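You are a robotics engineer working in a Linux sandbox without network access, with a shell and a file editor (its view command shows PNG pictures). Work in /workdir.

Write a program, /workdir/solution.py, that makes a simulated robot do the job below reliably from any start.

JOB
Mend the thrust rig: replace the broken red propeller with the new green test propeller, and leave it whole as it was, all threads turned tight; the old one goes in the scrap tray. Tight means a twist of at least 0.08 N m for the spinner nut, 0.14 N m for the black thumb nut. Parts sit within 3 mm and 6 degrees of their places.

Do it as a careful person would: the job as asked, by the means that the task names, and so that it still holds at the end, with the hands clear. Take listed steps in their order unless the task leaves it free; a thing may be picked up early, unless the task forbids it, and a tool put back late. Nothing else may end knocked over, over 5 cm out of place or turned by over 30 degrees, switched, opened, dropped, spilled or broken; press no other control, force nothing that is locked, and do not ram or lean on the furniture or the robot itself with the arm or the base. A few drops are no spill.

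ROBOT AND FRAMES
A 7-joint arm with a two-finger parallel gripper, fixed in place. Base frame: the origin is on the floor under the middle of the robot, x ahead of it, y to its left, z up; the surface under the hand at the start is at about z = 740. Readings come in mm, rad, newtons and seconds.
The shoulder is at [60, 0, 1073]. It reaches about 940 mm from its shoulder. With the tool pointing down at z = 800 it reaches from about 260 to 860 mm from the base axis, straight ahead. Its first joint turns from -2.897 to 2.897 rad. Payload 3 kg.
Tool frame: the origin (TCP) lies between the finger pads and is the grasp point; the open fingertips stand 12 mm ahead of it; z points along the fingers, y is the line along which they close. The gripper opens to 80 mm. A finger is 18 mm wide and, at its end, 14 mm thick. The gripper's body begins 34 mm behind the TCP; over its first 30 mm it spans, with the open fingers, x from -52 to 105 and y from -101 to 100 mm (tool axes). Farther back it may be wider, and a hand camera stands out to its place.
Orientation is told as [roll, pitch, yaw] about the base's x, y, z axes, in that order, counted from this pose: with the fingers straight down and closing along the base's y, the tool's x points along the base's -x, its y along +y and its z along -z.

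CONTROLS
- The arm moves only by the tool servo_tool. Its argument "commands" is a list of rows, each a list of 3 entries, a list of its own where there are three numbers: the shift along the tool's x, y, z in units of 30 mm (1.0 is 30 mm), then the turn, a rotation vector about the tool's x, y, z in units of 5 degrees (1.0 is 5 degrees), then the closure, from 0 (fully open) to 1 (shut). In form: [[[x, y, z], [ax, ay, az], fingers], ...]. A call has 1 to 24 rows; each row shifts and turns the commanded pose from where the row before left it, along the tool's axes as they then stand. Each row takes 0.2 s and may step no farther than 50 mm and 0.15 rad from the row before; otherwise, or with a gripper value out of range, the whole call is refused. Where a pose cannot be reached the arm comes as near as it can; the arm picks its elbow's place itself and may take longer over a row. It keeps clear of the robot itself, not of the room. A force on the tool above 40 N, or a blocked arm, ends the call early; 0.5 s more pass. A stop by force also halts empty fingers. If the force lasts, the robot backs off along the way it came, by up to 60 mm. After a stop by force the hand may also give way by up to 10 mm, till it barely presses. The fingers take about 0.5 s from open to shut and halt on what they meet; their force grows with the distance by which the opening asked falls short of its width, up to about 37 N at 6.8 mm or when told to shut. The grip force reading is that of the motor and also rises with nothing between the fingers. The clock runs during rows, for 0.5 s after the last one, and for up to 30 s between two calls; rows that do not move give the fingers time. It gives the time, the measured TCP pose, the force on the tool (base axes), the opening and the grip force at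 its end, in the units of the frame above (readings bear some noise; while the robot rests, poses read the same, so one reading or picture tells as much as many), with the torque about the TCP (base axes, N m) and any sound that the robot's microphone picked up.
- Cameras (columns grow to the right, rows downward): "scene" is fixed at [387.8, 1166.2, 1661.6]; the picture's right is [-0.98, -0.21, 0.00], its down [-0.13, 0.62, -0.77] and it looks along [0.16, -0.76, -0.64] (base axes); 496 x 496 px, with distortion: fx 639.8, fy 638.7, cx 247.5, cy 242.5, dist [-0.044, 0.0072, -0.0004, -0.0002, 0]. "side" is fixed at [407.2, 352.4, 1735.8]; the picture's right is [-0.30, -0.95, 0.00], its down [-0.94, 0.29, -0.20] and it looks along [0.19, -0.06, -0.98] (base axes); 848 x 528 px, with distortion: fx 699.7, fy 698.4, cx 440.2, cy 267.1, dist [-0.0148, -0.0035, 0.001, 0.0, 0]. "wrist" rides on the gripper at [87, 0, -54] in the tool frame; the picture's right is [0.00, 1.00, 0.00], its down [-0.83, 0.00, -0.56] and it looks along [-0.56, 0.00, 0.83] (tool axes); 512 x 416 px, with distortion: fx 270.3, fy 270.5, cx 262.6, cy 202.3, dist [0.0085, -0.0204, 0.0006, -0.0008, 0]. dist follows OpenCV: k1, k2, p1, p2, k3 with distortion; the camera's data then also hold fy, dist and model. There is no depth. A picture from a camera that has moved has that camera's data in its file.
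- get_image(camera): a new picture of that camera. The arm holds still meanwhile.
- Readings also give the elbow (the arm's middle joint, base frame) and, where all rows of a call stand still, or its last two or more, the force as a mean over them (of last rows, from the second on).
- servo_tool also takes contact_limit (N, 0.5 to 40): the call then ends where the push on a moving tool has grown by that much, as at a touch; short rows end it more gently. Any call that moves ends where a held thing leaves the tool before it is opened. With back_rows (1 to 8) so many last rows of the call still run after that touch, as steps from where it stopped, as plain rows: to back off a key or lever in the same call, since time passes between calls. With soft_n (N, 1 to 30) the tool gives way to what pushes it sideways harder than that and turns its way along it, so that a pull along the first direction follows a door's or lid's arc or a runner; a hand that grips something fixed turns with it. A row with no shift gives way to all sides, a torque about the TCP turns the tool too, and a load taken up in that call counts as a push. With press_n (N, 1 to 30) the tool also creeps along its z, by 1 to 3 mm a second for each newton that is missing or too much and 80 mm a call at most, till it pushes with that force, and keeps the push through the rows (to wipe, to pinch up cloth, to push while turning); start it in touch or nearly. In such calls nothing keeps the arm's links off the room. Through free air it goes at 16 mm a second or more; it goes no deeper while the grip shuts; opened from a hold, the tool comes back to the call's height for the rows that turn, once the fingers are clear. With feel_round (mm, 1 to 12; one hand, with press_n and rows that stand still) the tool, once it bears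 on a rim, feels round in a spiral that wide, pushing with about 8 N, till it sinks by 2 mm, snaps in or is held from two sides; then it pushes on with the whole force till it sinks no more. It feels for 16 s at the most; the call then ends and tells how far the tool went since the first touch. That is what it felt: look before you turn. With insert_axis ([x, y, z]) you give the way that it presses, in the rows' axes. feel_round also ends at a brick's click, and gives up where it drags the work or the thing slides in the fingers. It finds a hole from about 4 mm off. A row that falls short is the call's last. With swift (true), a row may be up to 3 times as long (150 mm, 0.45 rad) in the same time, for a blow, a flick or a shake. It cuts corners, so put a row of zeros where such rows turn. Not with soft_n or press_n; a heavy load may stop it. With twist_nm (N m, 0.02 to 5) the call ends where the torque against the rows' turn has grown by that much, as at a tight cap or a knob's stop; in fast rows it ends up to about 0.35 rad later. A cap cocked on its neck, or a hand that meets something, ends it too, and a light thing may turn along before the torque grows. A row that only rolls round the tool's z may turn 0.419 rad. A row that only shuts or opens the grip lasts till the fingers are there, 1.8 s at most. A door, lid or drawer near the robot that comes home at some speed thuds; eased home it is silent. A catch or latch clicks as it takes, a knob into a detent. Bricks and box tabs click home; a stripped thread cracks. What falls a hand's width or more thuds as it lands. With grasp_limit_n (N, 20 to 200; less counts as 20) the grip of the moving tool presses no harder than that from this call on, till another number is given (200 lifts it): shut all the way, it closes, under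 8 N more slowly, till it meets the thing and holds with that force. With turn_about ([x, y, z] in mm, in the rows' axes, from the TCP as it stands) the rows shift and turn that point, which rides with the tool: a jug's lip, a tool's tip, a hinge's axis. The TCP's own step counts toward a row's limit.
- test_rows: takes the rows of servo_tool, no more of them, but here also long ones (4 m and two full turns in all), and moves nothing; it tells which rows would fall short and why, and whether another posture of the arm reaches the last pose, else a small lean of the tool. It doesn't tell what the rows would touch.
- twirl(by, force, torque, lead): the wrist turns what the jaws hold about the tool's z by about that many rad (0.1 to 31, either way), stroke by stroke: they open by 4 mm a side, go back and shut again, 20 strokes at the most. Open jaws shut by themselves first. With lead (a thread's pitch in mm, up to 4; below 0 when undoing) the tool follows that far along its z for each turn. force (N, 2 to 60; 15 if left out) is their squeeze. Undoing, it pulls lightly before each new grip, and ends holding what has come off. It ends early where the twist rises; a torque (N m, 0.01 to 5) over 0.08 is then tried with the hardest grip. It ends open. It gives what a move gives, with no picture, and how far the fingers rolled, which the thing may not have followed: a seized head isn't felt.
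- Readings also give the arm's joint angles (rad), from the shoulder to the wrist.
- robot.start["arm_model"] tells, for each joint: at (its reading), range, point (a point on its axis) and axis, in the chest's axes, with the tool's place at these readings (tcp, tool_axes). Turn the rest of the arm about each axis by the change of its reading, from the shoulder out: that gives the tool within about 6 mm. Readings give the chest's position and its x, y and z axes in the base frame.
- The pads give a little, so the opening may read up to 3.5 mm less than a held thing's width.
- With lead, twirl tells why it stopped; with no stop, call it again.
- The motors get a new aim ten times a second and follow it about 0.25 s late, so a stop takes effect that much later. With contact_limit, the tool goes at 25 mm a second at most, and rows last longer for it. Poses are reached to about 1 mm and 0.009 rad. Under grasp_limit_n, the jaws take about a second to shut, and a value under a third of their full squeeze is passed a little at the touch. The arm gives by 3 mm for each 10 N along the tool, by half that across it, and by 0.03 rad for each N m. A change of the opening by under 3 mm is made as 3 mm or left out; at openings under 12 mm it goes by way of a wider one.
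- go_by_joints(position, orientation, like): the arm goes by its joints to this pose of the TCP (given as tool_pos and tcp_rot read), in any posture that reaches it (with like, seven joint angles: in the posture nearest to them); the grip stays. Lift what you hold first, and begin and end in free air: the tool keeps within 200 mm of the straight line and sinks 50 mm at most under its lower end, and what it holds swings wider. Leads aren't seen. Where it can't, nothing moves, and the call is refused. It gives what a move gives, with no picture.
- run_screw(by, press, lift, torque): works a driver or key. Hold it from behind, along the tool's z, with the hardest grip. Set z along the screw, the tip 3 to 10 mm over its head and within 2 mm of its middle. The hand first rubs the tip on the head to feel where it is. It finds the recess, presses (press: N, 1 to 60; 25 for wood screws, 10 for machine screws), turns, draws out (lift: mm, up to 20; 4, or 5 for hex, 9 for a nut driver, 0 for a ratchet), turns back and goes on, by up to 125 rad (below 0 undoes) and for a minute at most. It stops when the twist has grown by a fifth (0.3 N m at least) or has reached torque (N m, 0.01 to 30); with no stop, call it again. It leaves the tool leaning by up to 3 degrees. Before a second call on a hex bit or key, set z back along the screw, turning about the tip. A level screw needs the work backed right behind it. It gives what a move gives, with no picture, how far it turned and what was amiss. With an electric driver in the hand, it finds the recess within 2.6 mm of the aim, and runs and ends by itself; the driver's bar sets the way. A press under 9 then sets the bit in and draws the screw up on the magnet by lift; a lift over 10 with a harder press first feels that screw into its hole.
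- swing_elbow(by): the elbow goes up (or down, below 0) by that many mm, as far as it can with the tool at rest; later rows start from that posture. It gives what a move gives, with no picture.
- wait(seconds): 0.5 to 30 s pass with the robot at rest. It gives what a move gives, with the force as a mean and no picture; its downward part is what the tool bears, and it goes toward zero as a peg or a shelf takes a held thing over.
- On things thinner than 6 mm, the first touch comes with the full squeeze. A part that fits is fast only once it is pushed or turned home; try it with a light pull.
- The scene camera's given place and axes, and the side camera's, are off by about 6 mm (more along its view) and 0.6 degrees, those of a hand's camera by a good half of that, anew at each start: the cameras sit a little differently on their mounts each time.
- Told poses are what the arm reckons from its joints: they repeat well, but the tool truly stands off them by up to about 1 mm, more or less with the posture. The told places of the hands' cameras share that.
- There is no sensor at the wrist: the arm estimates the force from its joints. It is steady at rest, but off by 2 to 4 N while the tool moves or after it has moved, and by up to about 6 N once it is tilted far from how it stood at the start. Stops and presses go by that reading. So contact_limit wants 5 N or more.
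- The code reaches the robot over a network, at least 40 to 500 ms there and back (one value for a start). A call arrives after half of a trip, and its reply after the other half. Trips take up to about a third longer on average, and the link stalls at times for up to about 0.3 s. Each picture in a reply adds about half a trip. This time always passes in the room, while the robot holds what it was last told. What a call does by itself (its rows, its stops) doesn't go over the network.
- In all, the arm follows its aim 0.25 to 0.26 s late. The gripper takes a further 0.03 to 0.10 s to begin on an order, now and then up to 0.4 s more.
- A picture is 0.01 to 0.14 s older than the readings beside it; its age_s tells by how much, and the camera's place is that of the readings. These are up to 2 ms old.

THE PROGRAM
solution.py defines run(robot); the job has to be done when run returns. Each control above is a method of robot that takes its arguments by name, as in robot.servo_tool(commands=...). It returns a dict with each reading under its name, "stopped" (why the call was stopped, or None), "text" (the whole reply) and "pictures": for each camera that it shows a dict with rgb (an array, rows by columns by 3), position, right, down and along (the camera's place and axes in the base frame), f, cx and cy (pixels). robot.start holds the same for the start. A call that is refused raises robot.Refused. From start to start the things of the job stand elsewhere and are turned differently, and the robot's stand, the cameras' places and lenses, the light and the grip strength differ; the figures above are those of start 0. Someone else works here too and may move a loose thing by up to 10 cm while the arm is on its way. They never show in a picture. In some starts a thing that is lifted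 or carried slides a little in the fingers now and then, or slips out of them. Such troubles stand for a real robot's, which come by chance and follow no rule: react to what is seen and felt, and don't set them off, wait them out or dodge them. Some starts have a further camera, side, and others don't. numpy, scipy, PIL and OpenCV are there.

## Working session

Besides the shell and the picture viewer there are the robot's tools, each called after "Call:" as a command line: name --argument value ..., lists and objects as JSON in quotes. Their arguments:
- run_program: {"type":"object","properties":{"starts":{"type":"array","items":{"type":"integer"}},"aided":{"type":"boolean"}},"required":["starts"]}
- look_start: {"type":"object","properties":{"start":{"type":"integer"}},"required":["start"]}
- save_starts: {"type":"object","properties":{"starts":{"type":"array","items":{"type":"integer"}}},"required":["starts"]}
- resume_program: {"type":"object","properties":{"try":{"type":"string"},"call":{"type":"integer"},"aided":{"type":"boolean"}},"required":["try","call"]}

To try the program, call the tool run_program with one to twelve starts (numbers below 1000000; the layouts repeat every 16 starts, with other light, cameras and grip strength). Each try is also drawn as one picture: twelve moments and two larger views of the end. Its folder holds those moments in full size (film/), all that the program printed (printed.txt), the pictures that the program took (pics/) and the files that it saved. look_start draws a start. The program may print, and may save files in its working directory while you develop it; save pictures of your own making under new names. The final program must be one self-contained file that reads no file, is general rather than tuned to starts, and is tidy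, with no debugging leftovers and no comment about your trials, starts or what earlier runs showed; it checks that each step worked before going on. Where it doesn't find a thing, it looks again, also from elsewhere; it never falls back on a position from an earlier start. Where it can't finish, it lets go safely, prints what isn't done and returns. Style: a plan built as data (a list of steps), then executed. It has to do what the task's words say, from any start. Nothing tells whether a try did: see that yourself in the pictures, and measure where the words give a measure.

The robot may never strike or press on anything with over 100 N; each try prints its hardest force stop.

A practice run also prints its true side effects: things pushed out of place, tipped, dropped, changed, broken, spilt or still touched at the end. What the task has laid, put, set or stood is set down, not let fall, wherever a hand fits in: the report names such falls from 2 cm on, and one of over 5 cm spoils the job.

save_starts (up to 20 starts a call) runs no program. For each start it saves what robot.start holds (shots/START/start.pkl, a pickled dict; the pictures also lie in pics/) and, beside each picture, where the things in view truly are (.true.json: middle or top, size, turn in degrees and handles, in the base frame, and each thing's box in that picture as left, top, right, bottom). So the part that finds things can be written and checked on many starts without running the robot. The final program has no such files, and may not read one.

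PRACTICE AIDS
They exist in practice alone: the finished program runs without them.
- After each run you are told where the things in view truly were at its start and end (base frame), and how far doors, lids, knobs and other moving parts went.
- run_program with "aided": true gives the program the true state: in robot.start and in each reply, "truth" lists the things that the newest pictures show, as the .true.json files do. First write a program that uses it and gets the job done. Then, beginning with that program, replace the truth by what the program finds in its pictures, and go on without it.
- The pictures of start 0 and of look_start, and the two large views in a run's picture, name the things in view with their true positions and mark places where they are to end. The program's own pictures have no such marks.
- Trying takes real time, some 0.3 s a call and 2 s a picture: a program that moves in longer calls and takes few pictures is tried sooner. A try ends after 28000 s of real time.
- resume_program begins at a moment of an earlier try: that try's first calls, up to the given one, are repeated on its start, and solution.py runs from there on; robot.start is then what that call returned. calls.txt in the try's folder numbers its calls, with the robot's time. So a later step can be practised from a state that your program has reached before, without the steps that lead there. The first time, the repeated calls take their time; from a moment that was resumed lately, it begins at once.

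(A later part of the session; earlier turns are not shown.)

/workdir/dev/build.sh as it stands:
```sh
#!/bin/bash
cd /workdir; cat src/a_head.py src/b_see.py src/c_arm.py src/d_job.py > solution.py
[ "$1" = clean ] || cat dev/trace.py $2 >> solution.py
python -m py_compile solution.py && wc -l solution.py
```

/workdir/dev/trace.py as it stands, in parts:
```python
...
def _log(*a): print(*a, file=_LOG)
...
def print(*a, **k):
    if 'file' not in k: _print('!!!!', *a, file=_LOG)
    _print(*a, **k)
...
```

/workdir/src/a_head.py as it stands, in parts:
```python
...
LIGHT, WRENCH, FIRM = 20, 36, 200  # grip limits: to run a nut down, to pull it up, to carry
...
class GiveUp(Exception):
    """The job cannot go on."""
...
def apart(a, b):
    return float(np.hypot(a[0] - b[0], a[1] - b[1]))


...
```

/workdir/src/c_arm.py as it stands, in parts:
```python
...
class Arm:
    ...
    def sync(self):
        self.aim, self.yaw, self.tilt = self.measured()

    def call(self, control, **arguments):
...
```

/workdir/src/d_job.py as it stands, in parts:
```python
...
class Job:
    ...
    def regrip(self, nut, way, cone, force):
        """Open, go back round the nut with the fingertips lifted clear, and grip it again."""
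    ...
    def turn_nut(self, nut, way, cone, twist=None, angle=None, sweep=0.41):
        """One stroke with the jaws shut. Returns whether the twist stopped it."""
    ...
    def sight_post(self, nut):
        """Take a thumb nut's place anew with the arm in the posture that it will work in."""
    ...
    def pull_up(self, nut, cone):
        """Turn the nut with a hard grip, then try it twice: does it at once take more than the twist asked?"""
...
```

```bash
cd /workdir; cat src/a_head.py src/c_arm.py; cat dev/x10.py dev/trace.py
```

```text
"""Mend the thrust rig: swap the broken red propeller for the green one.

The job is the list PLAN at the end of this file. Lengths are in mm, angles in
rad, places in the base frame. Heights of parts count from the bench top.
"""
from contextlib import suppress
from dataclasses import dataclass
from itertools import product

import cv2
import numpy as np
from scipy import ndimage
from scipy.spatial.transform import Rotation

UP = np.array([0.0, 0.0, 1.0])
NO_TILT = np.zeros(3)

# The rig, as built.
BENCH = 740.0                      # first guess; a touch on the guard sets it right
GUARD_SEAT = 99.0                  # the guard's underside on its posts
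GUARD_THICK, GUARD_TALL = 5.0, 22.0
GUARD_RINGS = ((66.0, 70.0), (40.0, 44.0))
BAR_HALF, SPOKE_HALF = 8.0, 2.7
POST_SPAN, STUD_TOP = 82.0, 113.5
HUB_SEAT, HUB_TALL, HUB_WIDE = 66.0, 9.3, 14.0
SHAFT_TOP = 81.7
PLATE_TOP = 6.0
PEG_SEAT = 18.0
TRAY_SIZE, TRAY_FLOOR, TRAY_RIM = (170.0, 110.0), 4.0, 30.0
LEAD = 0.8                         # of all three threads

# Upright solids: x and y of the middle, half length, half width, rounding, bottom, top. The rig's x points back.
FITTINGS = [(0, 0, 72, 105, 0, 0, PLATE_TOP),
            (-46, -45, 17, 25, 0, 0, 18), (29, 0, 39, 8, 0, 0, 42), (36, 49, 15, 19, 0, 0, 14),
            (0, 0, 0, 0, 19, 28, 46), (0, 0, 0, 0, 15, 46, HUB_SEAT), (0, 0, 0, 0, 3, HUB_SEAT, SHAFT_TOP),
            (0, POST_SPAN, 0, 0, 6.5, 0, STUD_TOP), (0, -POST_SPAN, 0, 0, 6.5, 0, STUD_TOP)]
TRAY = ([(0, 0, TRAY_SIZE[0] / 2, TRAY_SIZE[1] / 2, 0, 0, TRAY_FLOOR)]
        + [(side * TRAY_SIZE[0] / 2, 0, 0, TRAY_SIZE[1] / 2, 2, 0, TRAY_RIM) for side in (1, -1)]
        + [(0, side * TRAY_SIZE[1] / 2, TRAY_SIZE[0] / 2, 0, 2, 0, TRAY_RIM) for side in (1, -1)])
CLUTTER = 38.0                     # the height allowed for whatever else lies on the bench

# The hand, as boxes in its own frame that reach back without end: x from and to, y from and to, the front's z.
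HAND = [(-22, 22, -103, 103, -34), (-53, -22, -18, 18, -43), (22, 70, -8, 8, -68), (70, 106, -15, 15, -48),
        (-47, 47, -103, 47, -108), (-110, 110, -110, 110, -148)]
TIP = 12.0                         # fingertips ahead of the TCP
MARGIN = 16.0                      # how much wider than a part the jaws open
PITCH_RANGE = (-0.7, 0.52)         # how far the hand can lean back and ahead with its fingers on the bench
LIGHT, WRENCH, FIRM = 20, 36, 200  # grip limits: to run a nut down, to pull it up, to carry


class Trouble(Exception):
    """Something went wrong that a step may try again."""


class GiveUp(Exception):
    """The job cannot go on."""


def turn(vector):
    return Rotation.from_rotvec(vector).as_matrix()


def spin(angle):
    return turn(UP * angle)


def heading(angle):
    return np.array([np.cos(angle), np.sin(angle), 0.0])


def at_height(place, z):
    return np.array([place[0], place[1], z], float)


def apart(a, b):
    return float(np.hypot(a[0] - b[0], a[1] - b[1]))


def distances(points, place):
    return np.hypot(points[..., 0] - place[0], points[..., 1] - place[1])


def direction(vector):
    return float(np.arctan2(vector[1], vector[0]))


def nearest_angle(angle, to, period=2 * np.pi):
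    return angle + period * np.round((to - angle) / period)


def fill(solids, foot=(0, 0, 0), yaw=0.0):
    """Points all through these solids, set up at `foot`."""
    points = []
    for x, y, long, wide, rounding, bottom, top in solids:
        spans = (-long - rounding, long + rounding), (-wide - rounding, wide + rounding), (bottom, top)
        ticks = [np.linspace(low, high, int((high - low) / 5) + 2) for low, high in spans]
        grid = np.stack(np.meshgrid(*ticks), -1).reshape(-1, 3)
        beyond = np.linalg.norm(np.maximum(np.abs(grid[:, :2]) - (long, wide), 0), axis=1)
        points.append(grid[beyond <= rounding + 1.5] + (x, y, 0))
    return np.concatenate(points) @ spin(yaw).T + foot


# ---------------------------------------------------------------- the arm

HAND_DOWN = np.diag([-1.0, 1.0, -1.0])
TWIST_RANGE = (-1.85, 3.45)        # the hand's yaw less the arm's bearing, as the wrist allows
WRIST_BEND = 1.84                  # the forearm's dip and the hand's outward tilt together
STROKE = TWIST_RANGE[1] - TWIST_RANGE[0]


def orientation(yaw, tilt=NO_TILT):
    return turn(tilt) @ spin(yaw) @ HAND_DOWN


def yaw_and_tilt(axes, near):
    side = np.cross(-UP, axes[:, 2])
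    tilt = side * np.arcsin(np.linalg.norm(side)) / max(np.linalg.norm(side), 1e-9)
    level = turn(-tilt) @ axes @ HAND_DOWN
    return float(nearest_angle(direction(level[:, 0]), near)), tilt


def pitched(yaw, pitch):
    """The tilt that keeps the jaws level; above 0, the fingers point ahead and the camera dips."""
    return np.cross(heading(yaw), UP) * pitch


def hover(tilt):
    """The height of the TCP at which the fingertips just clear a level surface."""
    angle = np.linalg.norm(tilt)
    return (TIP + 1.5) * np.cos(angle) + 9 * np.sin(angle)


def hand_gaps(points, place, yaw, tilt, opening):
    """How near each piece of the hand comes to the points, at this pose and on its way there along its own axis."""
    fingers = [(-wide, wide, *sorted((side * opening / 2, side * (opening / 2 + thick))), front)
               for wide, thick, front in ((9.5, 14.5, TIP), (11, 27, -8)) for side in (1, -1)]
    x, y, z = ((points - place) @ orientation(yaw, tilt)).T
    return np.sqrt([np.min((x - x.clip(left, right)) ** 2 + (y - y.clip(low, high)) ** 2 + (z - front).clip(0) ** 2,
                           initial=1e4) for left, right, low, high, front in HAND + fingers])


class Arm:
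    """Moves in the base frame. A pose is a place, a yaw and a small tilt (a rotation vector)."""

    def __init__(self, robot):
        self.robot, self.now = robot, robot.start
        joints = np.array(robot.start['arm_model']['point'], float)
        self.shoulder = np.array(robot.start['chest position'], float) + joints[1]
        self.upper, self.fore = np.linalg.norm(joints[3] - joints[1]), np.linalg.norm(joints[5] - joints[3])
        self.closure = float(np.clip(1 - self.opening / 80, 0, 1))
        self.mount = np.zeros(7)
        self.gains = {camera: white_balance(picture) for camera, picture in robot.start['pictures'].items()}
        eye, axes = camera_pose(robot.start['pictures']['wrist'])
        self.seen_by_camera = axes.T @ (self.place - eye), axes.T @ self.axes
        self.sync()

    @property
    def place(self):
        return np.array(self.now['tool_pos'], float)

    @property
    def axes(self):
        return Rotation.from_euler('xyz', self.now['tcp_rot']).as_matrix() @ HAND_DOWN

    @property
    def opening(self):
        return self.now['opening']

    @property
    def empty(self):
        return self.opening < 1.5

    def measured(self):
        joints = self.now['joint angles']
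        return (self.place, *yaw_and_tilt(self.axes, joints[0] + joints[2] - joints[6]))

    def sync(self):
        self.aim, self.yaw, self.tilt = self.measured()

    def call(self, control, **arguments):
        try:
            reply = getattr(self.robot, control)(**arguments)
        except self.robot.Refused as refusal:
            self.sync()
            raise Trouble(f'{control} was refused: {refusal}')
        if 'tool_pos' in reply:
            self.now = reply
        return reply

    def look(self, camera='wrist'):
        picture = self.call('get_image', camera=camera)['pictures'][camera]
        picture = dict(picture, rgb=picture['rgb'] * self.gains[camera])
        if camera != 'wrist':
            return View(picture)
        eye, axes = camera_pose(picture)
        return View(picture, self.mount, (eye + axes @ self.seen_by_camera[0], axes @ self.seen_by_camera[1]))

    def bearing(self, place):
        return direction(place - self.shoulder)

    def can_turn(self, place, yaw):
        return TWIST_RANGE[0] <= yaw - self.bearing(place) <= TWIST_RANGE[1]

    def wrist(self, place, tilt):
        """The wrist's place from the shoulder, and how much farther the arm could stretch."""
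        wrist = place + turn(tilt) @ (207 * UP - 88 * heading(self.bearing(place))) - self.shoulder
        return wrist, self.upper + self.fore - 3 - np.linalg.norm(wrist)

    def reaches(self, place, tilt):
        """Whether the pose is neither too far for the arm, nor folds its elbow or bends its wrist back too much."""
        wrist, slack = self.wrist(place, tilt)
        span = np.linalg.norm(wrist)
        if slack < 0 or span < 235:
            return False
        forearm_dip = (np.arccos((span ** 2 + self.fore ** 2 - self.upper ** 2) / (2 * span * self.fore))
                       - np.arcsin(wrist[2] / span))
        return forearm_dip + np.dot(tilt, pitched(self.bearing(place), 1)) < WRIST_BEND

    def lean(self, place):
        """The least outward tilt of the hand that brings `place` within reach."""
        for angle in np.radians(np.arange(0, 25, 0.25)):
            tilt = pitched(self.bearing(place), angle)
            if self.wrist(place, tilt)[1] >= 0:
                break
        return tilt

    def row(self, place, yaw, tilt):
        before = orientation(self.yaw, self.tilt)
        shift = before.T @ (place - self.aim)
        swing = Rotation.from_matrix(before.T @ orientation(yaw, tilt)).as_rotvec()
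        self.aim, self.yaw, self.tilt = place, yaw, tilt
        return [(shift / 30).tolist(), (swing / np.radians(5)).tolist(), self.closure]

    def path(self, place, yaw=None, tilt=None, step=45.0, sweep=0.14):
        """Rows in a straight line; a long way is eased at both ends."""
        start = self.aim, self.yaw, self.tilt
        way = (place - self.aim, 0.0 if yaw is None else yaw - self.yaw, NO_TILT if tilt is None else tilt - self.tilt)
        rows = max(np.linalg.norm(way[0]) / step, (abs(way[1]) + np.linalg.norm(way[2])) / sweep, 1)
        eased = step > 20 and rows > 1
        shares = np.linspace(0, 1, int(np.ceil(rows * 1.5 + 1 if eased else rows)) + 1)[1:]
        if eased:
            shares = shares ** 2 * (3 - 2 * shares)
        return [self.row(*(first + share * part for first, part in zip(start, way))) for share in shares]

    def back(self, by):
        """The place that far back along the hand's own axis."""
        return self.aim + turn(self.tilt) @ UP * by

    def roll(self, yaw, rise=0.0, sweep=0.41):
        """Rows that turn the hand about its own axis."""
        return self.path(self.back(rise), yaw, step=1.0, sweep=sweep)

    def rest(self, rows=1):
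        return [[[0, 0, 0], [0, 0, 0], self.closure]] * rows

    def jaws(self, width):
        self.closure = float(np.clip(1 - width / 80, 0, 1))
        return self.rest()

    def send(self, rows, **options):
        """Run the rows; returns why they were stopped, if they were."""
        for first in range(0, len(rows), 24):
            stopped = self.call('servo_tool', commands=rows[first:first + 24], **options)['stopped']
            if stopped:
                self.sync()
                return stopped
        return None

    def run(self, rows, **options):
        stopped = self.send(rows, **options)
        if stopped:
            raise Trouble(stopped)

    def creep(self, place, yaw=None, tilt=None, limit=12):
        """Go slowly where something could be in the way."""
        self.run(self.path(place, yaw, tilt, step=5.0) + self.rest(), contact_limit=limit)

    def square_elbow(self):
        """In free air: bring the elbow back over the line from the shoulder to the hand, if it has drifted aside.

        A hand that is rolled far round draws the elbow aside by itself, so the drift can only be told otherwise.
        """
        joints, aim = np.array(self.now['joint angles']), self.aim
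        if abs(joints[2]) > 0.3 and abs(self.yaw - self.bearing(aim)) < 1:
            self.run(self.path(self.back(50)) + self.rest())
            joints[[0, 2, 4, 6]] = self.bearing(aim), 0, 0, self.bearing(aim) - self.yaw
            with suppress(Trouble):
                self.call('go_by_joints', position=self.now['tool_pos'], orientation=self.now['tcp_rot'],
                          like=joints.tolist())
            yaw, tilt = self.yaw, self.tilt
            self.sync()
            self.run(self.path(aim, yaw, tilt) + self.rest())

    def settle(self, place, yaw, tilt, within=0.3, tries=4):
        """Close the last millimetre to a pose in free air.

        The arm ignores small steps and overshoots the way it came, so each try
        backs off and comes in again by the same way, aimed against the last miss.
        """
        back = UP * 2.6 + heading(self.bearing(place) + np.pi / 2) * 1.5
        for _ in range(tries):
            at, at_yaw, at_tilt = self.measured()
            miss = place - at
            if (np.linalg.norm(miss * [1, 1, 0.5]) < within and abs(yaw - at_yaw) < within / 40
                    and np.linalg.norm(tilt - at_tilt) < within / 30):
                return
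            if np.linalg.norm(miss) > 4:
                raise Trouble('the hand does not get to its place')
            aim = self.aim + miss
            self.run(self.path(aim + back, self.yaw + yaw - at_yaw, self.tilt + tilt - at_tilt) + self.rest()
                     + self.path(aim) + self.rest())

    def close_in(self, place, yaw, tilt):
        self.sync()
        self.creep(place, yaw, tilt)
        self.settle(place, yaw, tilt)

    def touch(self, floor, limit=5):
        """Go down till the hand bears on something; returns its height there, or None at `floor`."""
        for _ in range(6):
            reach = min(self.aim[2] - floor, 19.0)
            if reach < 0.2:
                return None
            self.send(self.path(self.aim - UP * reach, step=0.8), contact_limit=limit)
            height = self.place[2]
            self.send(self.path(self.aim - UP * 1.6) + self.rest())
            if height - self.place[2] < 0.7:
                height = self.place[2]
                self.send(self.path(self.aim + UP * 1.2))
                return height
        return None

    def grip(self, force):
        self.run(self.jaws(0) + self.rest(), grasp_limit_n=force)
        return self.opening



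_tighten9 = Job.tighten
def _probe(self, nut):
    _tighten9(self, nut)
    arm = self.arm
    cone = self.thread_tilt(nut, cone=False).any()
    def true_yaw():
        T = [t for t in arm.robot.get_image(camera='wrist').get('truth') or [] if 'nut' in t['name'] and 'centre' in t and apart(t['centre'], nut.home) < 8]
        return T[0]['yaw'] if T else np.nan
    first, rows = true_yaw(), []
    for k, X in enumerate((0.14, 0.22, 0.14, 0.22, 0.14, 0.30)):
        self.regrip(nut, -1, cone, FIRM)
        self.turn_nut(nut, -1, cone, angle=0.55 if k else 0.85, sweep=0.1)
        loose = true_yaw()
        self.regrip(nut, 1, cone, FIRM)
        stopped = self.turn_nut(nut, 1, cone, twist=X, angle=0.9, sweep=0.04)
        rows.append((X, loose, stopped, true_yaw()))
    grip = arm.now['gripper_force']
    nut.rise = 0.0
    _tighten9(self, nut)
    _log('PROBE', repr(dict(nut=nut.name, cone=bool(cone), grip=grip, yaw0=first, again=true_yaw(), rows=rows)))
Job.tighten = _probe


# ================= dev tracing (not part of the final program)
import pickle as _pk, sys as _sys, traceback as _tb
np.set_printoptions(precision=2, suppress=True, linewidth=250)
_LOG = open('log.txt', 'w', buffering=1)
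_N = [0, 0]
def _log(*a): print(*a, file=_LOG)
_call = Arm.call
def _who():
    f = _sys._getframe(2); names = []
    while f and f.f_code.co_name not in ('attempt', '_attempt2'):
        n = f.f_code.co_name
        if n not in ('send', 'run', 'wrapped', '<lambda>'): names.append(n)
        f = f.f_back
    return '<'.join(names[:3])
def _traced(self, control, **k):
    r = _call(self, control, **k); _N[0] += 1
    if control == 'get_image':
        _N[1] += 1; name = 'v%03d' % _N[1]
        pic = dict(r['pictures'][k['camera']]); cv2.imwrite(name + '.png', np.asarray(pic.pop('rgb'))[:, :, ::-1])
        _pk.dump(dict(pic=pic, p=self.place, R=self.axes, mount=self.mount, cam=k['camera'], truth=r.get('truth')), open(name + '.pkl', 'wb'))
        T = [(t['name'].replace('propeller', 'p')[:9], t['centre'], t['yaw'], t.get('tilt')) for t in (r.get('truth') or []) if 'centre' in t and 'leaflet' not in t['name'] and apart(t['centre'], self.place) < 95]
        _log('%4d %6.1f %s %s %s' % (_N[0], self.now['t'], name, _who(), k['camera']), str(T).replace('.0', '') if T else '')
    else:
        p, yaw, tilt = self.measured(); extra = [l[:110] for l in r['text'].split('\n') if l.startswith(('stopped', 'sound', 'heard', 'fingers')) or 'short' in l or 'microphone' in l]
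        _log('%4d %6.1f %s' % (_N[0], r['t'], _who()), ' '.join('%s=%.3g' % (a[:5], b) for a, b in k.items() if np.isscalar(b)), p.round(1), 'y%.2f' % yaw, np.degrees(tilt[:2]).round(1), 'F', np.array(r.get('mean force', r['force'])).round(1), 'Tz %.2f' % r['torque'][2], 'op', r['opening'], 'g', r['gripper_force'], 'q%.1f,%.1f,%.1f,%.1f' % tuple(np.array(r['joint angles'])[[0, 1, 2, 4]]), ' | '.join(extra))
    return r
Arm.call = _traced
def _wrap(owner, name):
    f = owner[name] if isinstance(owner, dict) else getattr(owner, name)
    def wrapped(*a, **k):
        out = f(*a, **k)
        if _sys._getframe(1).f_code.co_name not in ('find_leaning_guard', '<listcomp>'): _log('            =', name, str(out).replace('array', '').replace('\n', '').replace('np.float64', '').replace(', tilt=None', '').replace(', eye=None', '')[:260])
        return out
    owner.__setitem__(name, wrapped) if isinstance(owner, dict) else setattr(owner, name, wrapped)
for _n in ('find_guard', 'find_tray', 'find_propeller', 'find_hole', 'find_nuts', 'find_changes', 'find_leaning_guard', 'calibrate', 'locate_guard'): _wrap(globals(), _n)
for _n in ('feel_top', 'free_spot', 'locate_hub', 'blades_on_shaft', 'comes_free', 'turn_nut', 'roomiest', 'tip_over'): _wrap(Job, _n)
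_wrap(Arm, 'touch')
def _snap(owner, name, before, after):
    f = getattr(owner, name)
    def wrapped(self, *a, **k):
        arm = getattr(self, 'arm', self)
        if before: arm.look()
        out = f(self, *a, **k)
        if after: arm.look()
        return out
    setattr(owner, name, wrapped)
_snap(Job, 'lift', 1, 1); _snap(Job, 'let_go', 1, 1); _snap(Arm, 'close_in', 0, 1); _snap(Job, 'recover', 1, 0)
_attempt = attempt
def _attempt2(job, title, *a):
    _log('#### %s t=%.0f' % (title, job.arm.now['t']))
    try: return _attempt(job, title, *a)
    except (Trouble, GiveUp): raise
    except Exception:
        _log(_tb.format_exc()); _print(_tb.format_exc()[-600:]); raise
attempt = _attempt2
_print = print
def print(*a, **k):
    if 'file' not in k: _print('!!!!', *a, file=_LOG)
    _print(*a, **k)
_run = run
def run(robot):
    _log([(t['name'], t.get('centre'), t['size'], t['yaw']) for t in robot.start.get('truth', []) if 'leaflet' in t['name'] or 'tray' in t['name']])
    try: _run(robot)
    except Exception:
        _log(_tb.format_exc()); raise
```

```bash
cd /workdir; cat dev/t21.py; ls runs | tail -30; python dev/t21.py 045 | head -60; grep -h -i -A3 "twirl" runs/00*/printed.txt 2>/dev/null | head -60
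```

```text
import glob,sys
nan=float('nan')
for f in sorted(glob.glob('runs/%s_*/log.txt'%sys.argv[1])):
    for l in open(f):
        if l.startswith('PROBE'):
            d=eval(l[6:]); r=lambda y:(d['yaw0']-y+180)%360-180
            print(f[14:-8].ljust(5),d['nut'][:7].ljust(7),'cone' if d['cone'] else '    ','g%.0f'%d['grip'],'|',
                  ' '.join('%.2f:%.0f>%.0f%s'%(X,r(a),r(b),'' if s else '(no stop)') for X,a,s,b in d['rows']),'| again %.0f'%r(d['again']))
042_start307
042_start308
042_start309
042_start310
042_start311
042_start312
043_start107319
043_start218320
043_start329321
043_start41313
043_start430322
043_start52314
043_start541323
043_start63315
043_start652324
043_start74316
043_start85317
043_start96318
044_start2021
044_start2042
044_start2050
044_start2058
044_start307
044_start311
045_start2021
045_start2042
045_start2050
045_start2058
045_start307
045_start311
2021  spinner      g39 | 0.14:-36>-24 0.22:-55>-39 0.14:-71>-19(no stop) 0.22:-51>-6(no stop) 0.14:-38>1 0.30:-19>1(no stop) | again 0
2021  near th      g39 | 0.14:-34>-28 0.22:-59>-37 0.14:-68>-27 0.22:-58>-19(no stop) 0.14:-51>-43 0.30:-74>-24(no stop) | again -5
2021  far thu cone g39 | 0.14:-49>-29 0.22:-61>-19 0.14:-51>-35 0.22:-67>-22 0.14:-54>-41 0.30:-72>-21(no stop) | again 3
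2042  spinner      g47 | 0.14:-48>-34 0.22:-67>-16(no stop) 0.14:-46>-34 0.22:-66>-15(no stop) 0.14:-34>0 0.30:-31>0(no stop) | again 0
2042  near th      g47 | 0.14:-48>-31 0.22:-63>-48 0.14:-79>-69 0.22:-101>-48(no stop) 0.14:-79>-28(no stop) 0.30:-60>-10(no stop) | again -1
2042  far thu      g47 | 0.14:-49>-18 0.22:-45>-10(no stop) 0.14:-41>-29 0.22:-60>-28 0.14:-60>-50 0.30:-81>-30(no stop) | again 2
2050  spinner      g42 | 0.14:-48>-35 0.22:-66>-14(no stop) 0.14:-47>-30 0.22:-58>-14 0.14:-46>-11 0.30:-44>-4(no stop) | again 1
2050  near th      g42 | 0.14:-48>-37 0.22:-69>-38 0.14:-70>-19 0.22:-45>-10(no stop) 0.14:-41>-38 0.30:-70>-18(no stop) | again -4
2050  far thu cone g42 | 0.14:-32>-30 0.22:-61>-18(no stop) 0.14:-50>-32 0.22:-63>-18(no stop) 0.14:-50>-33 0.30:-64>-20 | again 11
2058  spinner      g40 | 0.14:-46>0 0.22:-29>-1 0.14:-30>-5 0.22:-30>0 0.14:-30>0 0.30:-30>0(no stop) | again 0
2058  near th      g40 | 0.14:-49>-31 0.22:-62>-23 0.14:-54>-20 0.22:-44>-22 0.14:-53>-34 0.30:-65>-14(no stop) | again -4
2058  far thu      g40 | 0.14:-21>-21 0.22:-52>-27 0.14:-58>-44 0.22:-76>-25(no stop) 0.14:-56>-40 0.30:-73>-21 | again -8
307   spinner      g44 | 0.14:-49>-13 0.22:-44>0(no stop) 0.14:-31>-24 0.22:-56>-5(no stop) 0.14:-36>0 0.30:-31>0 | again -1
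307   near th      g44 | 0.14:-40>-34 0.22:-64>-13(no stop) 0.14:-45>-3 0.22:-23>-22 0.14:-54>-49 0.30:-80>-28(no stop) | again 7
307   far thu cone g44 | 0.14:-33>-31 0.22:-62>-18(no stop) 0.14:-49>-39 0.22:-70>-29 0.14:-59>-40 0.30:-72>-21 | again 11
311   spinner      g40 | 0.14:-49>-8(no stop) 0.22:-40>-2(no stop) 0.14:-33>-16 0.22:-47>-8(no stop) 0.14:-41>-7 0.30:-40>-3(no stop) | again 1
311   near th      g40 | 0.14:-39>-36 0.22:-67>-21 0.14:-53>-50 0.22:-82>-30(no stop) 0.14:-61>-53 0.30:-85>-32(no stop) | again -4
311   far thu cone g40 | 0.14:-33>-20 0.22:-52>-20 0.14:-52>-12 0.22:-44>-18 0.14:-50>-39 0.30:-70>-19(no stop) | again 11
>> twirl {'by': -6.28, 'lead': -0.8, 'force': 15} 25.6s [] 
    t: 30.1 | tool_pos: [625.6, 330.3, 858.9] | tcp_rot: [0.007, -0.004, 3.138] | force: [-0.3, -0.3, -0.5] | mean force: [-0.31, -0.27, -0.55] | torque: [0.03, -0.11, 0.18] | opening: 32.4 | gripper_force: 0.0 | fingers rolled: -6.283 | strokes: 3
['chest axes: [[1.0, 0.0, 0.0], [0.0, 1.0, 0.0], [0.0, 0.0, 1.0]]', 'fingers rolled: -6.283', 'strokes: 3'] ['stopped', 'text', 't', 'tool_pos', 'tcp_rot', 'force', 'mean force', 'torque', 'opening', 'gripper_force', 'joint angles', 'elbow', 'chest position', 'chest axes', 'fingers rolled', 'strokes', 'truth', 'pictures']
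   TRUTH [('black thumb nut', [625.0, 330.0, 851.0], -91.0, 0, [845.0, 857.0])]
>> twirl {'by': -6.28, 'lead': -0.8, 'force': 15} 31.8s [] 
    t: 62.0 | tool_pos: [625.0, 330.5, 859.5] | tcp_rot: [0.021, 0.004, 3.142] | force: [-0.2, 0.9, -0.3] | mean force: [-0.14, 0.95, -0.25] | torque: [-0.03, -0.15, 0.11] | opening: 32.4 | gripper_force: 0.1 | fingers rolled: -6.283 | strokes: 3
['chest axes: [[1.0, 0.0, 0.0], [0.0, 1.0, 0.0], [0.0, 0.0, 1.0]]', 'fingers rolled: -6.283', 'strokes: 3'] ['stopped', 'text', 't', 'tool_pos', 'tcp_rot', 'force', 'mean force', 'torque', 'opening', 'gripper_force', 'joint angles', 'elbow', 'chest position', 'chest axes', 'fingers rolled', 'strokes', 'truth', 'pictures']
   TRUTH [('black thumb nut', [625.0, 330.0, 852.0], -91.0, 0, [846.0, 858.0])]
>> twirl {'by': -6.28, 'lead': -0.8, 'force': 15} 28.3s [] 
    t: 93.3 | tool_pos: [624.4, 330.2, 860.7] | tcp_rot: [0.018, 0.0, 3.137] | force: [0.5, 0.2, 0.5] | mean force: [0.53, 0.08, 0.53] | torque: [0.05, -0.04, 0.08] | opening: 32.4 | gripper_force: 0.1 | fingers rolled: -6.283 | strokes: 3
['chest axes: [[1.0, 0.0, 0.0], [0.0, 1.0, 0.0], [0.0, 0.0, 1.0]]', 'fingers rolled: -6.283', 'strokes: 3'] ['stopped', 'text', 't', 'tool_pos', 'tcp_rot', 'force', 'mean force', 'torque', 'opening', 'gripper_force', 'joint angles', 'elbow', 'chest position', 'chest axes', 'fingers rolled', 'strokes', 'truth', 'pictures']
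   TRUTH [('black thumb nut', [625.0, 330.0, 853.0], -93.0, 0, [847.0, 859.0])]
>> twirl {'by': -6.28, 'lead': -0.8, 'force': 15} 24.3s [] 
    t: 125.0 | tool_pos: [625.5, 330.5, 862.0] | tcp_rot: [0.019, 0.0, 3.142] | force: [-0.5, 0.6, 0.6] | mean force: [-0.34, 0.67, 0.56] | torque: [0.01, -0.1, 0.01] | opening: 32.4 | gripper_force: 0.1 | fingers rolled: -6.283 | strokes: 3
['chest axes: [[1.0, 0.0, 0.0], [0.0, 1.0, 0.0], [0.0, 0.0, 1.0]]', 'fingers rolled: -6.283', 'strokes: 3'] ['stopped', 'text', 't', 'tool_pos', 'tcp_rot', 'force', 'mean force', 'torque', 'opening', 'gripper_force', 'joint angles', 'elbow', 'chest position', 'chest axes', 'fingers rolled', 'strokes', 'truth', 'pictures']
   TRUTH [('black thumb nut', [625.0, 330.0, 854.0], -94.0, 0, [848.0, 860.0])]
>> twirl {'by': -6.28, 'lead': -0.8, 'force': 15} 20.1s [] 
    t: 156.6 | tool_pos: [624.5, 330.4, 862.8] | tcp_rot: [0.021, 0.0, 3.14] | force: [-0.2, -0.3, -0.3] | mean force: [-0.18, -0.21, -0.33] | torque: [0.08, -0.01, 0.12] | opening: 32.4 | gripper_force: 0.0 | fingers rolled: -6.283 | strokes: 3
['chest axes: [[1.0, 0.0, 0.0], [0.0, 1.0, 0.0], [0.0, 0.0, 1.0]]', 'fingers rolled: -6.283', 'strokes: 3'] ['stopped', 'text', 't', 'tool_pos', 'tcp_rot', 'force', 'mean force', 'torque', 'opening', 'gripper_force', 'joint angles', 'elbow', 'chest position', 'chest axes', 'fingers rolled', 'strokes', 'truth', 'pictures']
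   TRUTH [('black thumb nut', [625.0, 330.0, 854.0], -96.0, 0, [848.0, 860.0])]
>> twirl {'by': -6.28, 'lead': -0.8, 'force': 15} 21.8s [] 
    t: 188.0 | tool_pos: [624.1, 330.5, 864.3] | tcp_rot: [0.026, 0.002, 3.138] | force: [-0.6, 0.9, -1.0] | mean force: [-0.52, 0.84, -1.0] | torque: [-0.1, -0.12, -0.05] | opening: 32.0 | gripper_force: 0.1 | fingers rolled: -6.283 | strokes: 3
['chest axes: [[1.0, 0.0, 0.0], [0.0, 1.0, 0.0], [0.0, 0.0, 1.0]]', 'fingers rolled: -6.283', 'strokes: 3'] ['stopped', 'text', 't', 'tool_pos', 'tcp_rot', 'force', 'mean force', 'torque', 'opening', 'gripper_force', 'joint angles', 'elbow', 'chest position', 'chest axes', 'fingers rolled', 'strokes', 'truth', 'pictures']
   TRUTH [('black thumb nut', [625.0, 330.0, 855.0], -100.0, 0, [849.0, 861.0])]
>> twirl {'by': -6.28, 'lead': -0.8, 'force': 15} 14.7s [] 
    t: 205.9 | tool_pos: [624.5, 330.9, 869.2] | tcp_rot: [0.01, -0.023, -1.918] | force: [-0.4, 0.0, 0.0] | torque: [0.0, -0.08, -0.04] | opening: 20.0 | gripper_force: 18.2 | fingers rolled: -4.363 | strokes: 2 | stopped: it has come off its thread and is still held
['fingers rolled: -4.363', 'strokes: 2', 'stopped: it has come off its thread and is still held'] ['stopped', 'text', 't', 'tool_pos', 'tcp_rot', 'force', 'torque', 'opening', 'gripper_force', 'joint angles', 'elbow', 'chest position', 'chest axes', 'fingers rolled', 'strokes', 'truth', 'pictures']
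   TRUTH [('black thumb nut', [625.0, 330.0, 861.0], 149.0, 3, [854.0, 867.0])]
```

```bash
cd /workdir; grep -h -i "twist" runs/00*/printed.txt runs/01*/printed.txt 2>/dev/null | cut -c1-420 | grep -i -v "twist_nm" | head -30; grep -l -i "twirl" runs/*/printed.txt | head -20
```

```text
runs/003_start0/printed.txt
```

```bash
cd /workdir; ls runs | head -30; grep -r -i -h "rose" runs/00* runs/01[0-5]* --include=*.txt 2>/dev/null | cut -c1-400 | head -20; ls dev
```

```text
002_start0
003_start0
004_start2
005_start0
005_start2
006_start0
007_start0
008_start0
009_start0
010_start0
010_start2
010_start3
011_start16
011_start17
011_start18
011_start19
011_start24
011_start25
011_start26
011_start29
012_start0
012_start14
012_start26
012_start3
013_start14
014_start14
015_start0
015_start14
015_start26
015_start3
 628.9 twirl {'by': 1.5, 'lead': 0.8, 'force': 30, 'torque': 0.15} p [625.4 411.7 830.5] rot [  0.1   0.1 -40.2] F [ 0.04  0.21 -0.39] T [-0.1  -0.12  0.15] op 24.8 g 0.1 j7 1.29 stops so far: 1, the hardest at 40 N | fingers rolled: 1.03 | strokes: 2 | stopped: the twist at the wrist rose to the torque asked for
 223.8 twirl {'by': 1.5, 'lead': 0.8, 'force': 30, 'torque': 0.15} p [624.7 493.8 857.8] rot [ 0.   0.  86.8] F [-1.08 -0.59  0.06] T [ 0.04 -0.2   0.13] op 31.6 g 0.0 j7 -0.674 stops so far: 2, the hardest at 46 N | fingers rolled: 0.017 | strokes: 2 | stopped: the twist at the wrist rose to the torque asked for
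 235.7 twirl {'by': 1.5, 'lead': 0.8, 'force': 30, 'torque': 0.2} p [624.7 493.7 857.8] rot [ 0.  -0.1 86.5] F [-0.96 -0.08  0.55] T [ 0.01 -0.16 -0.01] op 31.6 g 0.1 j7 -0.67 stops so far: 2, the hardest at 46 N | fingers rolled: 0.0 | strokes: 2 | stopped: the twist at the wrist rose to the torque asked for
 248.1 twirl {'by': 1.5, 'lead': 0.8, 'force': 30, 'torque': 0.25} p [624.7 493.7 857.7] rot [ 0.1 -0.1 85.6] F [-0.54  1.25  0.31] T [-0.06 -0.1   0.09] op 31.6 g 0.1 j7 -0.656 stops so far: 2, the hardest at 46 N | fingers rolled: 0.035 | strokes: 2 | stopped: the twist at the wrist rose to the torque asked for
 260.8 twirl {'by': 1.5, 'lead': 0.8, 'force': 30, 'torque': 0.3} p [624.6 493.7 858.7] rot [ 0.  -0.1 82. ] F [-0.05  0.64  1.88] T [ 0.03 -0.15  0.03] op 31.6 g 0.1 j7 -0.597 stops so far: 2, the hardest at 46 N | fingers rolled: 0.035 | strokes: 2 | stopped: the twist at the wrist rose to the torque asked for
around.sh
base.py
build.sh
drops.py
e1.py
e10.py
e2.py
e3.py
e4.py
e5.py
e6.py
e7.py
e8.py
e9.py
ed.py
lg.sh
lib.py
mk7.sh
mont.py
mounts.pkl
nutset.pkl
nutset.py
ops.py
rec.sh
seg.sh
slides.py
t1.py
t10.py
t11.py
t12.py
t13.py
t14.py
t15.py
t16.py
t17.py
t18.py
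t19.py
t2.py
t20.py
t21.py
t3.py
t4.py
t5.py
t6.py
t7.py
t8.py
t9.py
trace.py
v0.py
x1.py
x10.py
x2.py
x3.py
x4.py
x5.py
x6.py
x7.py
x7.tpl
x8.py
x9.py
```

```bash
cd /workdir; cat > dev/x11.py <<'EOF'


# calibration of tightness against the untouched nut
_unscrew11 = Job.unscrew
_done11 = set()
def _probe11(self, nut):
    if nut.name in _done11 or nut.name.startswith('far'):
        return _unscrew11(self, nut)
    _done11.add(nut.name)
    arm = self.arm
    self.sight_post(nut)
    def true_yaw():
        T = [t for t in arm.robot.get_image(camera='wrist').get('truth') or [] if 'nut' in t['name'] and 'centre' in t and apart(t['centre'], nut.home) < 8]
        return T[0]['yaw'] if T else np.nan
    rows = []
    def note(label, more=''):
        rows.append((label, true_yaw(), more)); nut.rise = 0.0
    def loosen(angle=1.0):
        self.regrip(nut, -1, False, FIRM); self.turn_nut(nut, -1, False, angle=angle, sweep=0.1); note('loose', 'g%.0f' % arm.now['gripper_force'])
    def twirl(force, torque, by=2.0):
        self.regrip(nut, 1, False, LIGHT)
        k = dict(by=by, lead=0.8, force=force)
        if torque: k['torque'] = torque
        r = arm.call('twirl', **k); arm.closure = float(np.clip(1 - arm.opening / 80, 0, 1)); arm.sync()
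        note('tw%g/%s' % (force, torque), '%.2f %s' % (r['fingers rolled'], (r['stopped'] or '')[:60]))
    def stroke(force, angle=1.6, sweep=0.1):
        self.regrip(nut, 1, False, force); self.turn_nut(nut, 1, False, angle=angle, sweep=sweep)
        note('s%g' % force, 'g%.0f T%.2f' % (arm.now['gripper_force'], arm.now['torque'][2]))
    self.regrip(nut, 1, False, LIGHT); note('orig')
    loosen()
    twirl(4, None); twirl(15, 0.05); twirl(15, 0.08); twirl(15, 0.14); twirl(15, 0.2); twirl(15, 0.3); twirl(15, 0.5)
    loosen(1.5)
    stroke(20, 2.6)
    for force in (20, 26, 31, 36, FIRM, FIRM): stroke(force)
    loosen(1.2)
    twirl(15, 0.14); twirl(15, 0.14)
    loosen(1.0)
    stroke(20, 2.6); self.pull_up(nut, False); note('pull_up')
    _log('PROBE', repr(dict(nut=nut.name, rows=rows)))
    if nut is self.spinner: raise GiveUp('probe over')
    return _unscrew11(self, nut)
Job.unscrew = _probe11
EOF
cat > dev/t22.py <<'EOF'
import glob,sys
nan=float('nan')
for f in sorted(glob.glob('runs/%s_*/log.txt'%sys.argv[1])):
    for l in open(f):
        if l.startswith('PROBE'):
            d=eval(l[6:]); y0=d['rows'][0][1]; r=lambda y:(y0-y+180)%360-180
            short=lambda s:s.replace('the twist at the wrist rose to the torque asked for','ASKED').replace('the twist at the wrist ','')
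            print(f[14:-8].ljust(5),d['nut'][:7].ljust(7),' '.join('%s%s=%.0f%s'%('\n      ' if a=='loose' else '',a,r(y),'(%s)'%short(m).strip() if m else '') for a,y,m in d['rows']))
EOF
dev/build.sh dev dev/x11.py
```

```text
1955 solution.py
```

Call:
run_program --starts '[37,6,16,22,2050,307]' --aided true

```text
start 37: the program ran to its end; ended at 1153 s after 476 calls; force stops 0; side effects: none; picture: runs/046_start37/film.png
truly, at the start (base frame, mm): green test propeller middle [651.0, 120.0, 762.0], turned -92.0 degrees; propeller guard middle [725.0, 412.0, 850.0], turned -90.0 degrees; spinner nut middle [725.0, 412.0, 826.0], turned -90.0 degrees; black thumb nut middle [725.0, 330.0, 850.0], turned -90.0 degrees; black thumb nut middle [725.0, 494.0, 850.0], turned -90.0 degrees; broken red propeller middle [734.0, 418.0, 811.0], turned -145.0 degrees; scrap tray top [790.0, 90.0, 744.0], turned -90.0 degrees
truly, at the end (base frame, mm): green test propeller middle [651.0, 120.0, 762.0], turned -92.0 degrees; propeller guard middle [501.0, 243.0, 751.0], turned -90.0 degrees; spinner nut middle [725.0, 412.0, 826.0], turned -90.0 degrees; black thumb nut middle [550.0, 536.0, 746.0], turned 117.0 degrees; black thumb nut middle [478.0, 476.0, 746.0], turned -53.0 degrees; broken red propeller middle [734.0, 418.0, 811.0], turned -145.0 degrees; scrap tray top [790.0, 90.0, 744.0], turned -90.0 degrees; timer cover middle [798.0, 642.0, 758.0], turned 0.0 degrees; timer battery middle [650.0, 640.0, 751.0], turned -82.0 degrees; thrust rig leaflet middle [993.0, 225.0, 873.0], turned -81.0 degrees; propeller peg middle [651.0, 120.0, 753.0], turned -92.0 degrees; scrap tray middle [790.0, 90.0, 755.0], turned -90.0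 degrees
Stopped at "take off the spinner nut": GiveUp('probe over').
Not done: take off the spinner nut; put the red propeller in the scrap tray; put the green propeller on the shaft; look over the rig with its new propeller; screw the spinner nut on tight; put the guard on its posts; look over the rig with its guard; screw the near thumb nut on tight; screw the far thumb nut on tight; check the guard; take the hand clear.

start 6: the program ran to its end; ended at 1017 s after 479 calls; force stops 0; side effects: none; picture: runs/046_start6/film.png
truly, at the start (base frame, mm): green test propeller middle [661.0, 73.0, 762.0], turned -91.0 degrees; propeller guard middle [725.0, 412.0, 850.0], turned -90.0 degrees; spinner nut middle [725.0, 412.0, 826.0], turned -90.0 degrees; black thumb nut middle [725.0, 330.0, 850.0], turned -90.0 degrees; black thumb nut middle [725.0, 494.0, 850.0], turned -90.0 degrees; broken red propeller middle [734.0, 418.0, 811.0], turned -145.0 degrees; scrap tray top [790.0, 90.0, 744.0], turned -90.0 degrees
truly, at the end (base frame, mm): green test propeller middle [661.0, 73.0, 762.0], turned -91.0 degrees; propeller guard middle [549.0, 231.0, 751.0], turned -89.0 degrees; spinner nut middle [725.0, 412.0, 826.0], turned -90.0 degrees; black thumb nut middle [548.0, 536.0, 746.0], turned 144.0 degrees; black thumb nut middle [478.0, 477.0, 746.0], turned -54.0 degrees; broken red propeller middle [734.0, 418.0, 811.0], turned -145.0 degrees; scrap tray top [790.0, 90.0, 744.0], turned -90.0 degrees; timer cover middle [798.0, 642.0, 758.0], turned 0.0 degrees; timer battery middle [650.0, 640.0, 751.0], turned -82.0 degrees; thrust rig leaflet middle [1030.0, 344.0, 873.0], turned -89.0 degrees; scrap tray middle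 [790.0, 90.0, 755.0], turned -90.0 degrees; propeller peg middle [661.0, 73.0, 753.0], turned -91.0 degrees
Stopped at "take off the spinner nut": GiveUp('probe over').
Not done: take off the spinner nut; put the red propeller in the scrap tray; put the green propeller on the shaft; look over the rig with its new propeller; screw the spinner nut on tight; put the guard on its posts; look over the rig with its guard; screw the near thumb nut on tight; screw the far thumb nut on tight; check the guard; take the hand clear.

start 16: the program ran to its end; ended at 980 s after 483 calls; force stops 0; side effects: none; picture: runs/046_start16/film.png
truly, at the start (base frame, mm): green test propeller middle [540.0, 96.0, 762.0], turned -78.0 degrees; propeller guard middle [625.0, 412.0, 850.0], turned -90.0 degrees; spinner nut middle [625.0, 412.0, 826.0], turned -90.0 degrees; black thumb nut middle [625.0, 330.0, 850.0], turned -90.0 degrees; black thumb nut middle [625.0, 494.0, 850.0], turned -90.0 degrees; broken red propeller middle [634.0, 418.0, 811.0], turned -145.0 degrees; scrap tray top [686.0, 221.0, 744.0], turned 92.0 degrees
truly, at the end (base frame, mm): green test propeller middle [540.0, 96.0, 762.0], turned -78.0 degrees; propeller guard middle [413.0, 584.0, 751.0], turned -90.0 degrees; spinner nut middle [625.0, 412.0, 826.0], turned -90.0 degrees; black thumb nut middle [477.0, 256.0, 746.0], turned 149.0 degrees; black thumb nut middle [404.0, 317.0, 746.0], turned 179.0 degrees; broken red propeller middle [634.0, 418.0, 811.0], turned -145.0 degrees; scrap tray top [686.0, 221.0, 744.0], turned 92.0 degrees; scrap tray middle [686.0, 221.0, 755.0], turned 92.0 degrees; timer cover middle [698.0, 642.0, 758.0], turned 0.0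 degrees; timer battery middle [550.0, 640.0, 751.0], turned -82.0 degrees; thrust rig leaflet middle [899.0, 291.0, 873.0], turned -97.0 degrees; propeller peg middle [540.0, 96.0, 753.0], turned -78.0 degrees
Stopped at "take off the spinner nut": GiveUp('probe over').
Not done: take off the spinner nut; put the red propeller in the scrap tray; put the green propeller on the shaft; look over the rig with its new propeller; screw the spinner nut on tight; put the guard on its posts; look over the rig with its guard; screw the near thumb nut on tight; screw the far thumb nut on tight; check the guard; take the hand clear.

start 22: the program ran to its end; ended at 1188 s after 496 calls; force stops 0; side effects: none; picture: runs/046_start22/film.png
truly, at the start (base frame, mm): green test propeller middle [660.0, 73.0, 762.0], turned -91.0 degrees; propeller guard middle [725.0, 412.0, 850.0], turned -90.0 degrees; spinner nut middle [725.0, 412.0, 826.0], turned -90.0 degrees; black thumb nut middle [725.0, 330.0, 850.0], turned -90.0 degrees; black thumb nut middle [725.0, 494.0, 850.0], turned -90.0 degrees; broken red propeller middle [734.0, 418.0, 811.0], turned -145.0 degrees; scrap tray top [790.0, 90.0, 744.0], turned -90.0 degrees
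truly, at the end (base frame, mm): green test propeller middle [660.0, 73.0, 762.0], turned -91.0 degrees; propeller guard middle [550.0, 231.0, 751.0], turned -90.0 degrees; spinner nut middle [725.0, 412.0, 826.0], turned -90.0 degrees; black thumb nut middle [550.0, 537.0, 746.0], turned 144.0 degrees; black thumb nut middle [477.0, 476.0, 746.0], turned -166.0 degrees; broken red propeller middle [734.0, 418.0, 811.0], turned -145.0 degrees; timer cover middle [798.0, 642.0, 758.0], turned 0.0 degrees; timer battery middle [650.0, 640.0, 751.0], turned -82.0 degrees; thrust rig leaflet middle [1030.0, 345.0, 873.0], turned -89.0 degrees; scrap tray middle [790.0, 90.0, 755.0], turned -90.0 degrees; propeller peg middle [660.0, 73.0, 753.0], turned -91.0 degrees
take off the far thumb nut: stopped in row 24: the held thing left the tool; the commanded pose is now the measured one
Stopped at "take off the spinner nut": GiveUp('probe over').
Not done: take off the spinner nut; put the red propeller in the scrap tray; put the green propeller on the shaft; look over the rig with its new propeller; screw the spinner nut on tight; put the guard on its posts; look over the rig with its guard; screw the near thumb nut on tight; screw the far thumb nut on tight; check the guard; take the hand clear.

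start 2050: the program ran to its end; ended at 1062 s after 484 calls; force stops 0; side effects: none; picture: runs/046_start2050/film.png
truly, at the start (base frame, mm): green test propeller middle [630.0, 231.0, 762.0], turned -81.0 degrees; propeller guard middle [725.0, 412.0, 850.0], turned -90.0 degrees; spinner nut middle [725.0, 412.0, 826.0], turned -90.0 degrees; black thumb nut middle [725.0, 330.0, 850.0], turned -90.0 degrees; black thumb nut middle [725.0, 494.0, 850.0], turned -90.0 degrees; broken red propeller middle [734.0, 418.0, 811.0], turned -145.0 degrees; scrap tray top [790.0, 90.0, 744.0], turned -90.0 degrees; propeller peg middle [630.0, 231.0, 753.0], turned -81.0 degrees
truly, at the end (base frame, mm): green test propeller middle [630.0, 231.0, 762.0], turned -81.0 degrees; propeller guard middle [501.0, 579.0, 751.0], turned -90.0 degrees; spinner nut middle [725.0, 412.0, 826.0], turned -90.0 degrees; black thumb nut middle [526.0, 303.0, 746.0], turned 145.0 degrees; black thumb nut middle [465.0, 376.0, 746.0], turned -72.0 degrees; broken red propeller middle [734.0, 418.0, 811.0], turned -145.0 degrees; scrap tray top [790.0, 90.0, 744.0], turned -90.0 degrees; propeller peg middle [630.0, 231.0, 753.0], turned -81.0 degrees; timer cover middle [798.0, 642.0, 758.0], turned 0.0 degrees; timer battery middle [650.0, 640.0, 751.0], turned -82.0 degrees; thrust rig leaflet middle [991.0, 320.0, 873.0], turned -83.0 degrees; scrap tray middle [790.0, 90.0, 755.0], turned -90.0 degrees
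Stopped at "take off the spinner nut": GiveUp('probe over').
Not done: take off the spinner nut; put the red propeller in the scrap tray; put the green propeller on the shaft; look over the rig with its new propeller; screw the spinner nut on tight; put the guard on its posts; look over the rig with its guard; screw the near thumb nut on tight; screw the far thumb nut on tight; check the guard; take the hand clear.

start 307: the program ran to its end; ended at 988 s after 474 calls; force stops 0; side effects: none; picture: runs/046_start307/film.png
truly, at the start (base frame, mm): green test propeller middle [508.0, 259.0, 762.0], turned -116.0 degrees; propeller guard middle [675.0, 462.0, 850.0], turned -90.0 degrees; spinner nut middle [675.0, 462.0, 826.0], turned -90.0 degrees; black thumb nut middle [675.0, 380.0, 850.0], turned -90.0 degrees; black thumb nut middle [675.0, 544.0, 850.0], turned -90.0 degrees; broken red propeller middle [684.0, 468.0, 811.0], turned -145.0 degrees; scrap tray top [740.0, 140.0, 744.0], turned -90.0 degrees
truly, at the end (base frame, mm): green test propeller middle [508.0, 259.0, 762.0], turned -116.0 degrees; propeller guard middle [434.0, 621.0, 751.0], turned -90.0 degrees; spinner nut middle [675.0, 462.0, 826.0], turned -90.0 degrees; black thumb nut middle [446.0, 374.0, 746.0], turned 120.0 degrees; black thumb nut middle [408.0, 461.0, 746.0], turned -74.0 degrees; broken red propeller middle [684.0, 468.0, 811.0], turned -145.0 degrees; scrap tray top [740.0, 140.0, 744.0], turned -90.0 degrees; timer cover middle [748.0, 692.0, 758.0], turned 0.0 degrees; timer battery middle [600.0, 690.0, 751.0], turned -82.0 degrees; thrust rig leaflet middle [963.0, 384.0, 873.0], turned -85.0 degrees; propeller peg middle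 [508.0, 259.0, 753.0], turned -116.0 degrees; scrap tray middle [740.0, 140.0, 755.0], turned -90.0 degrees
Stopped at "take off the spinner nut": GiveUp('probe over').
Not done: take off the spinner nut; put the red propeller in the scrap tray; put the green propeller on the shaft; look over the rig with its new propeller; screw the spinner nut on tight; put the guard on its posts; look over the rig with its guard; screw the near thumb nut on tight; screw the far thumb nut on tight; check the guard; take the hand clear.
```

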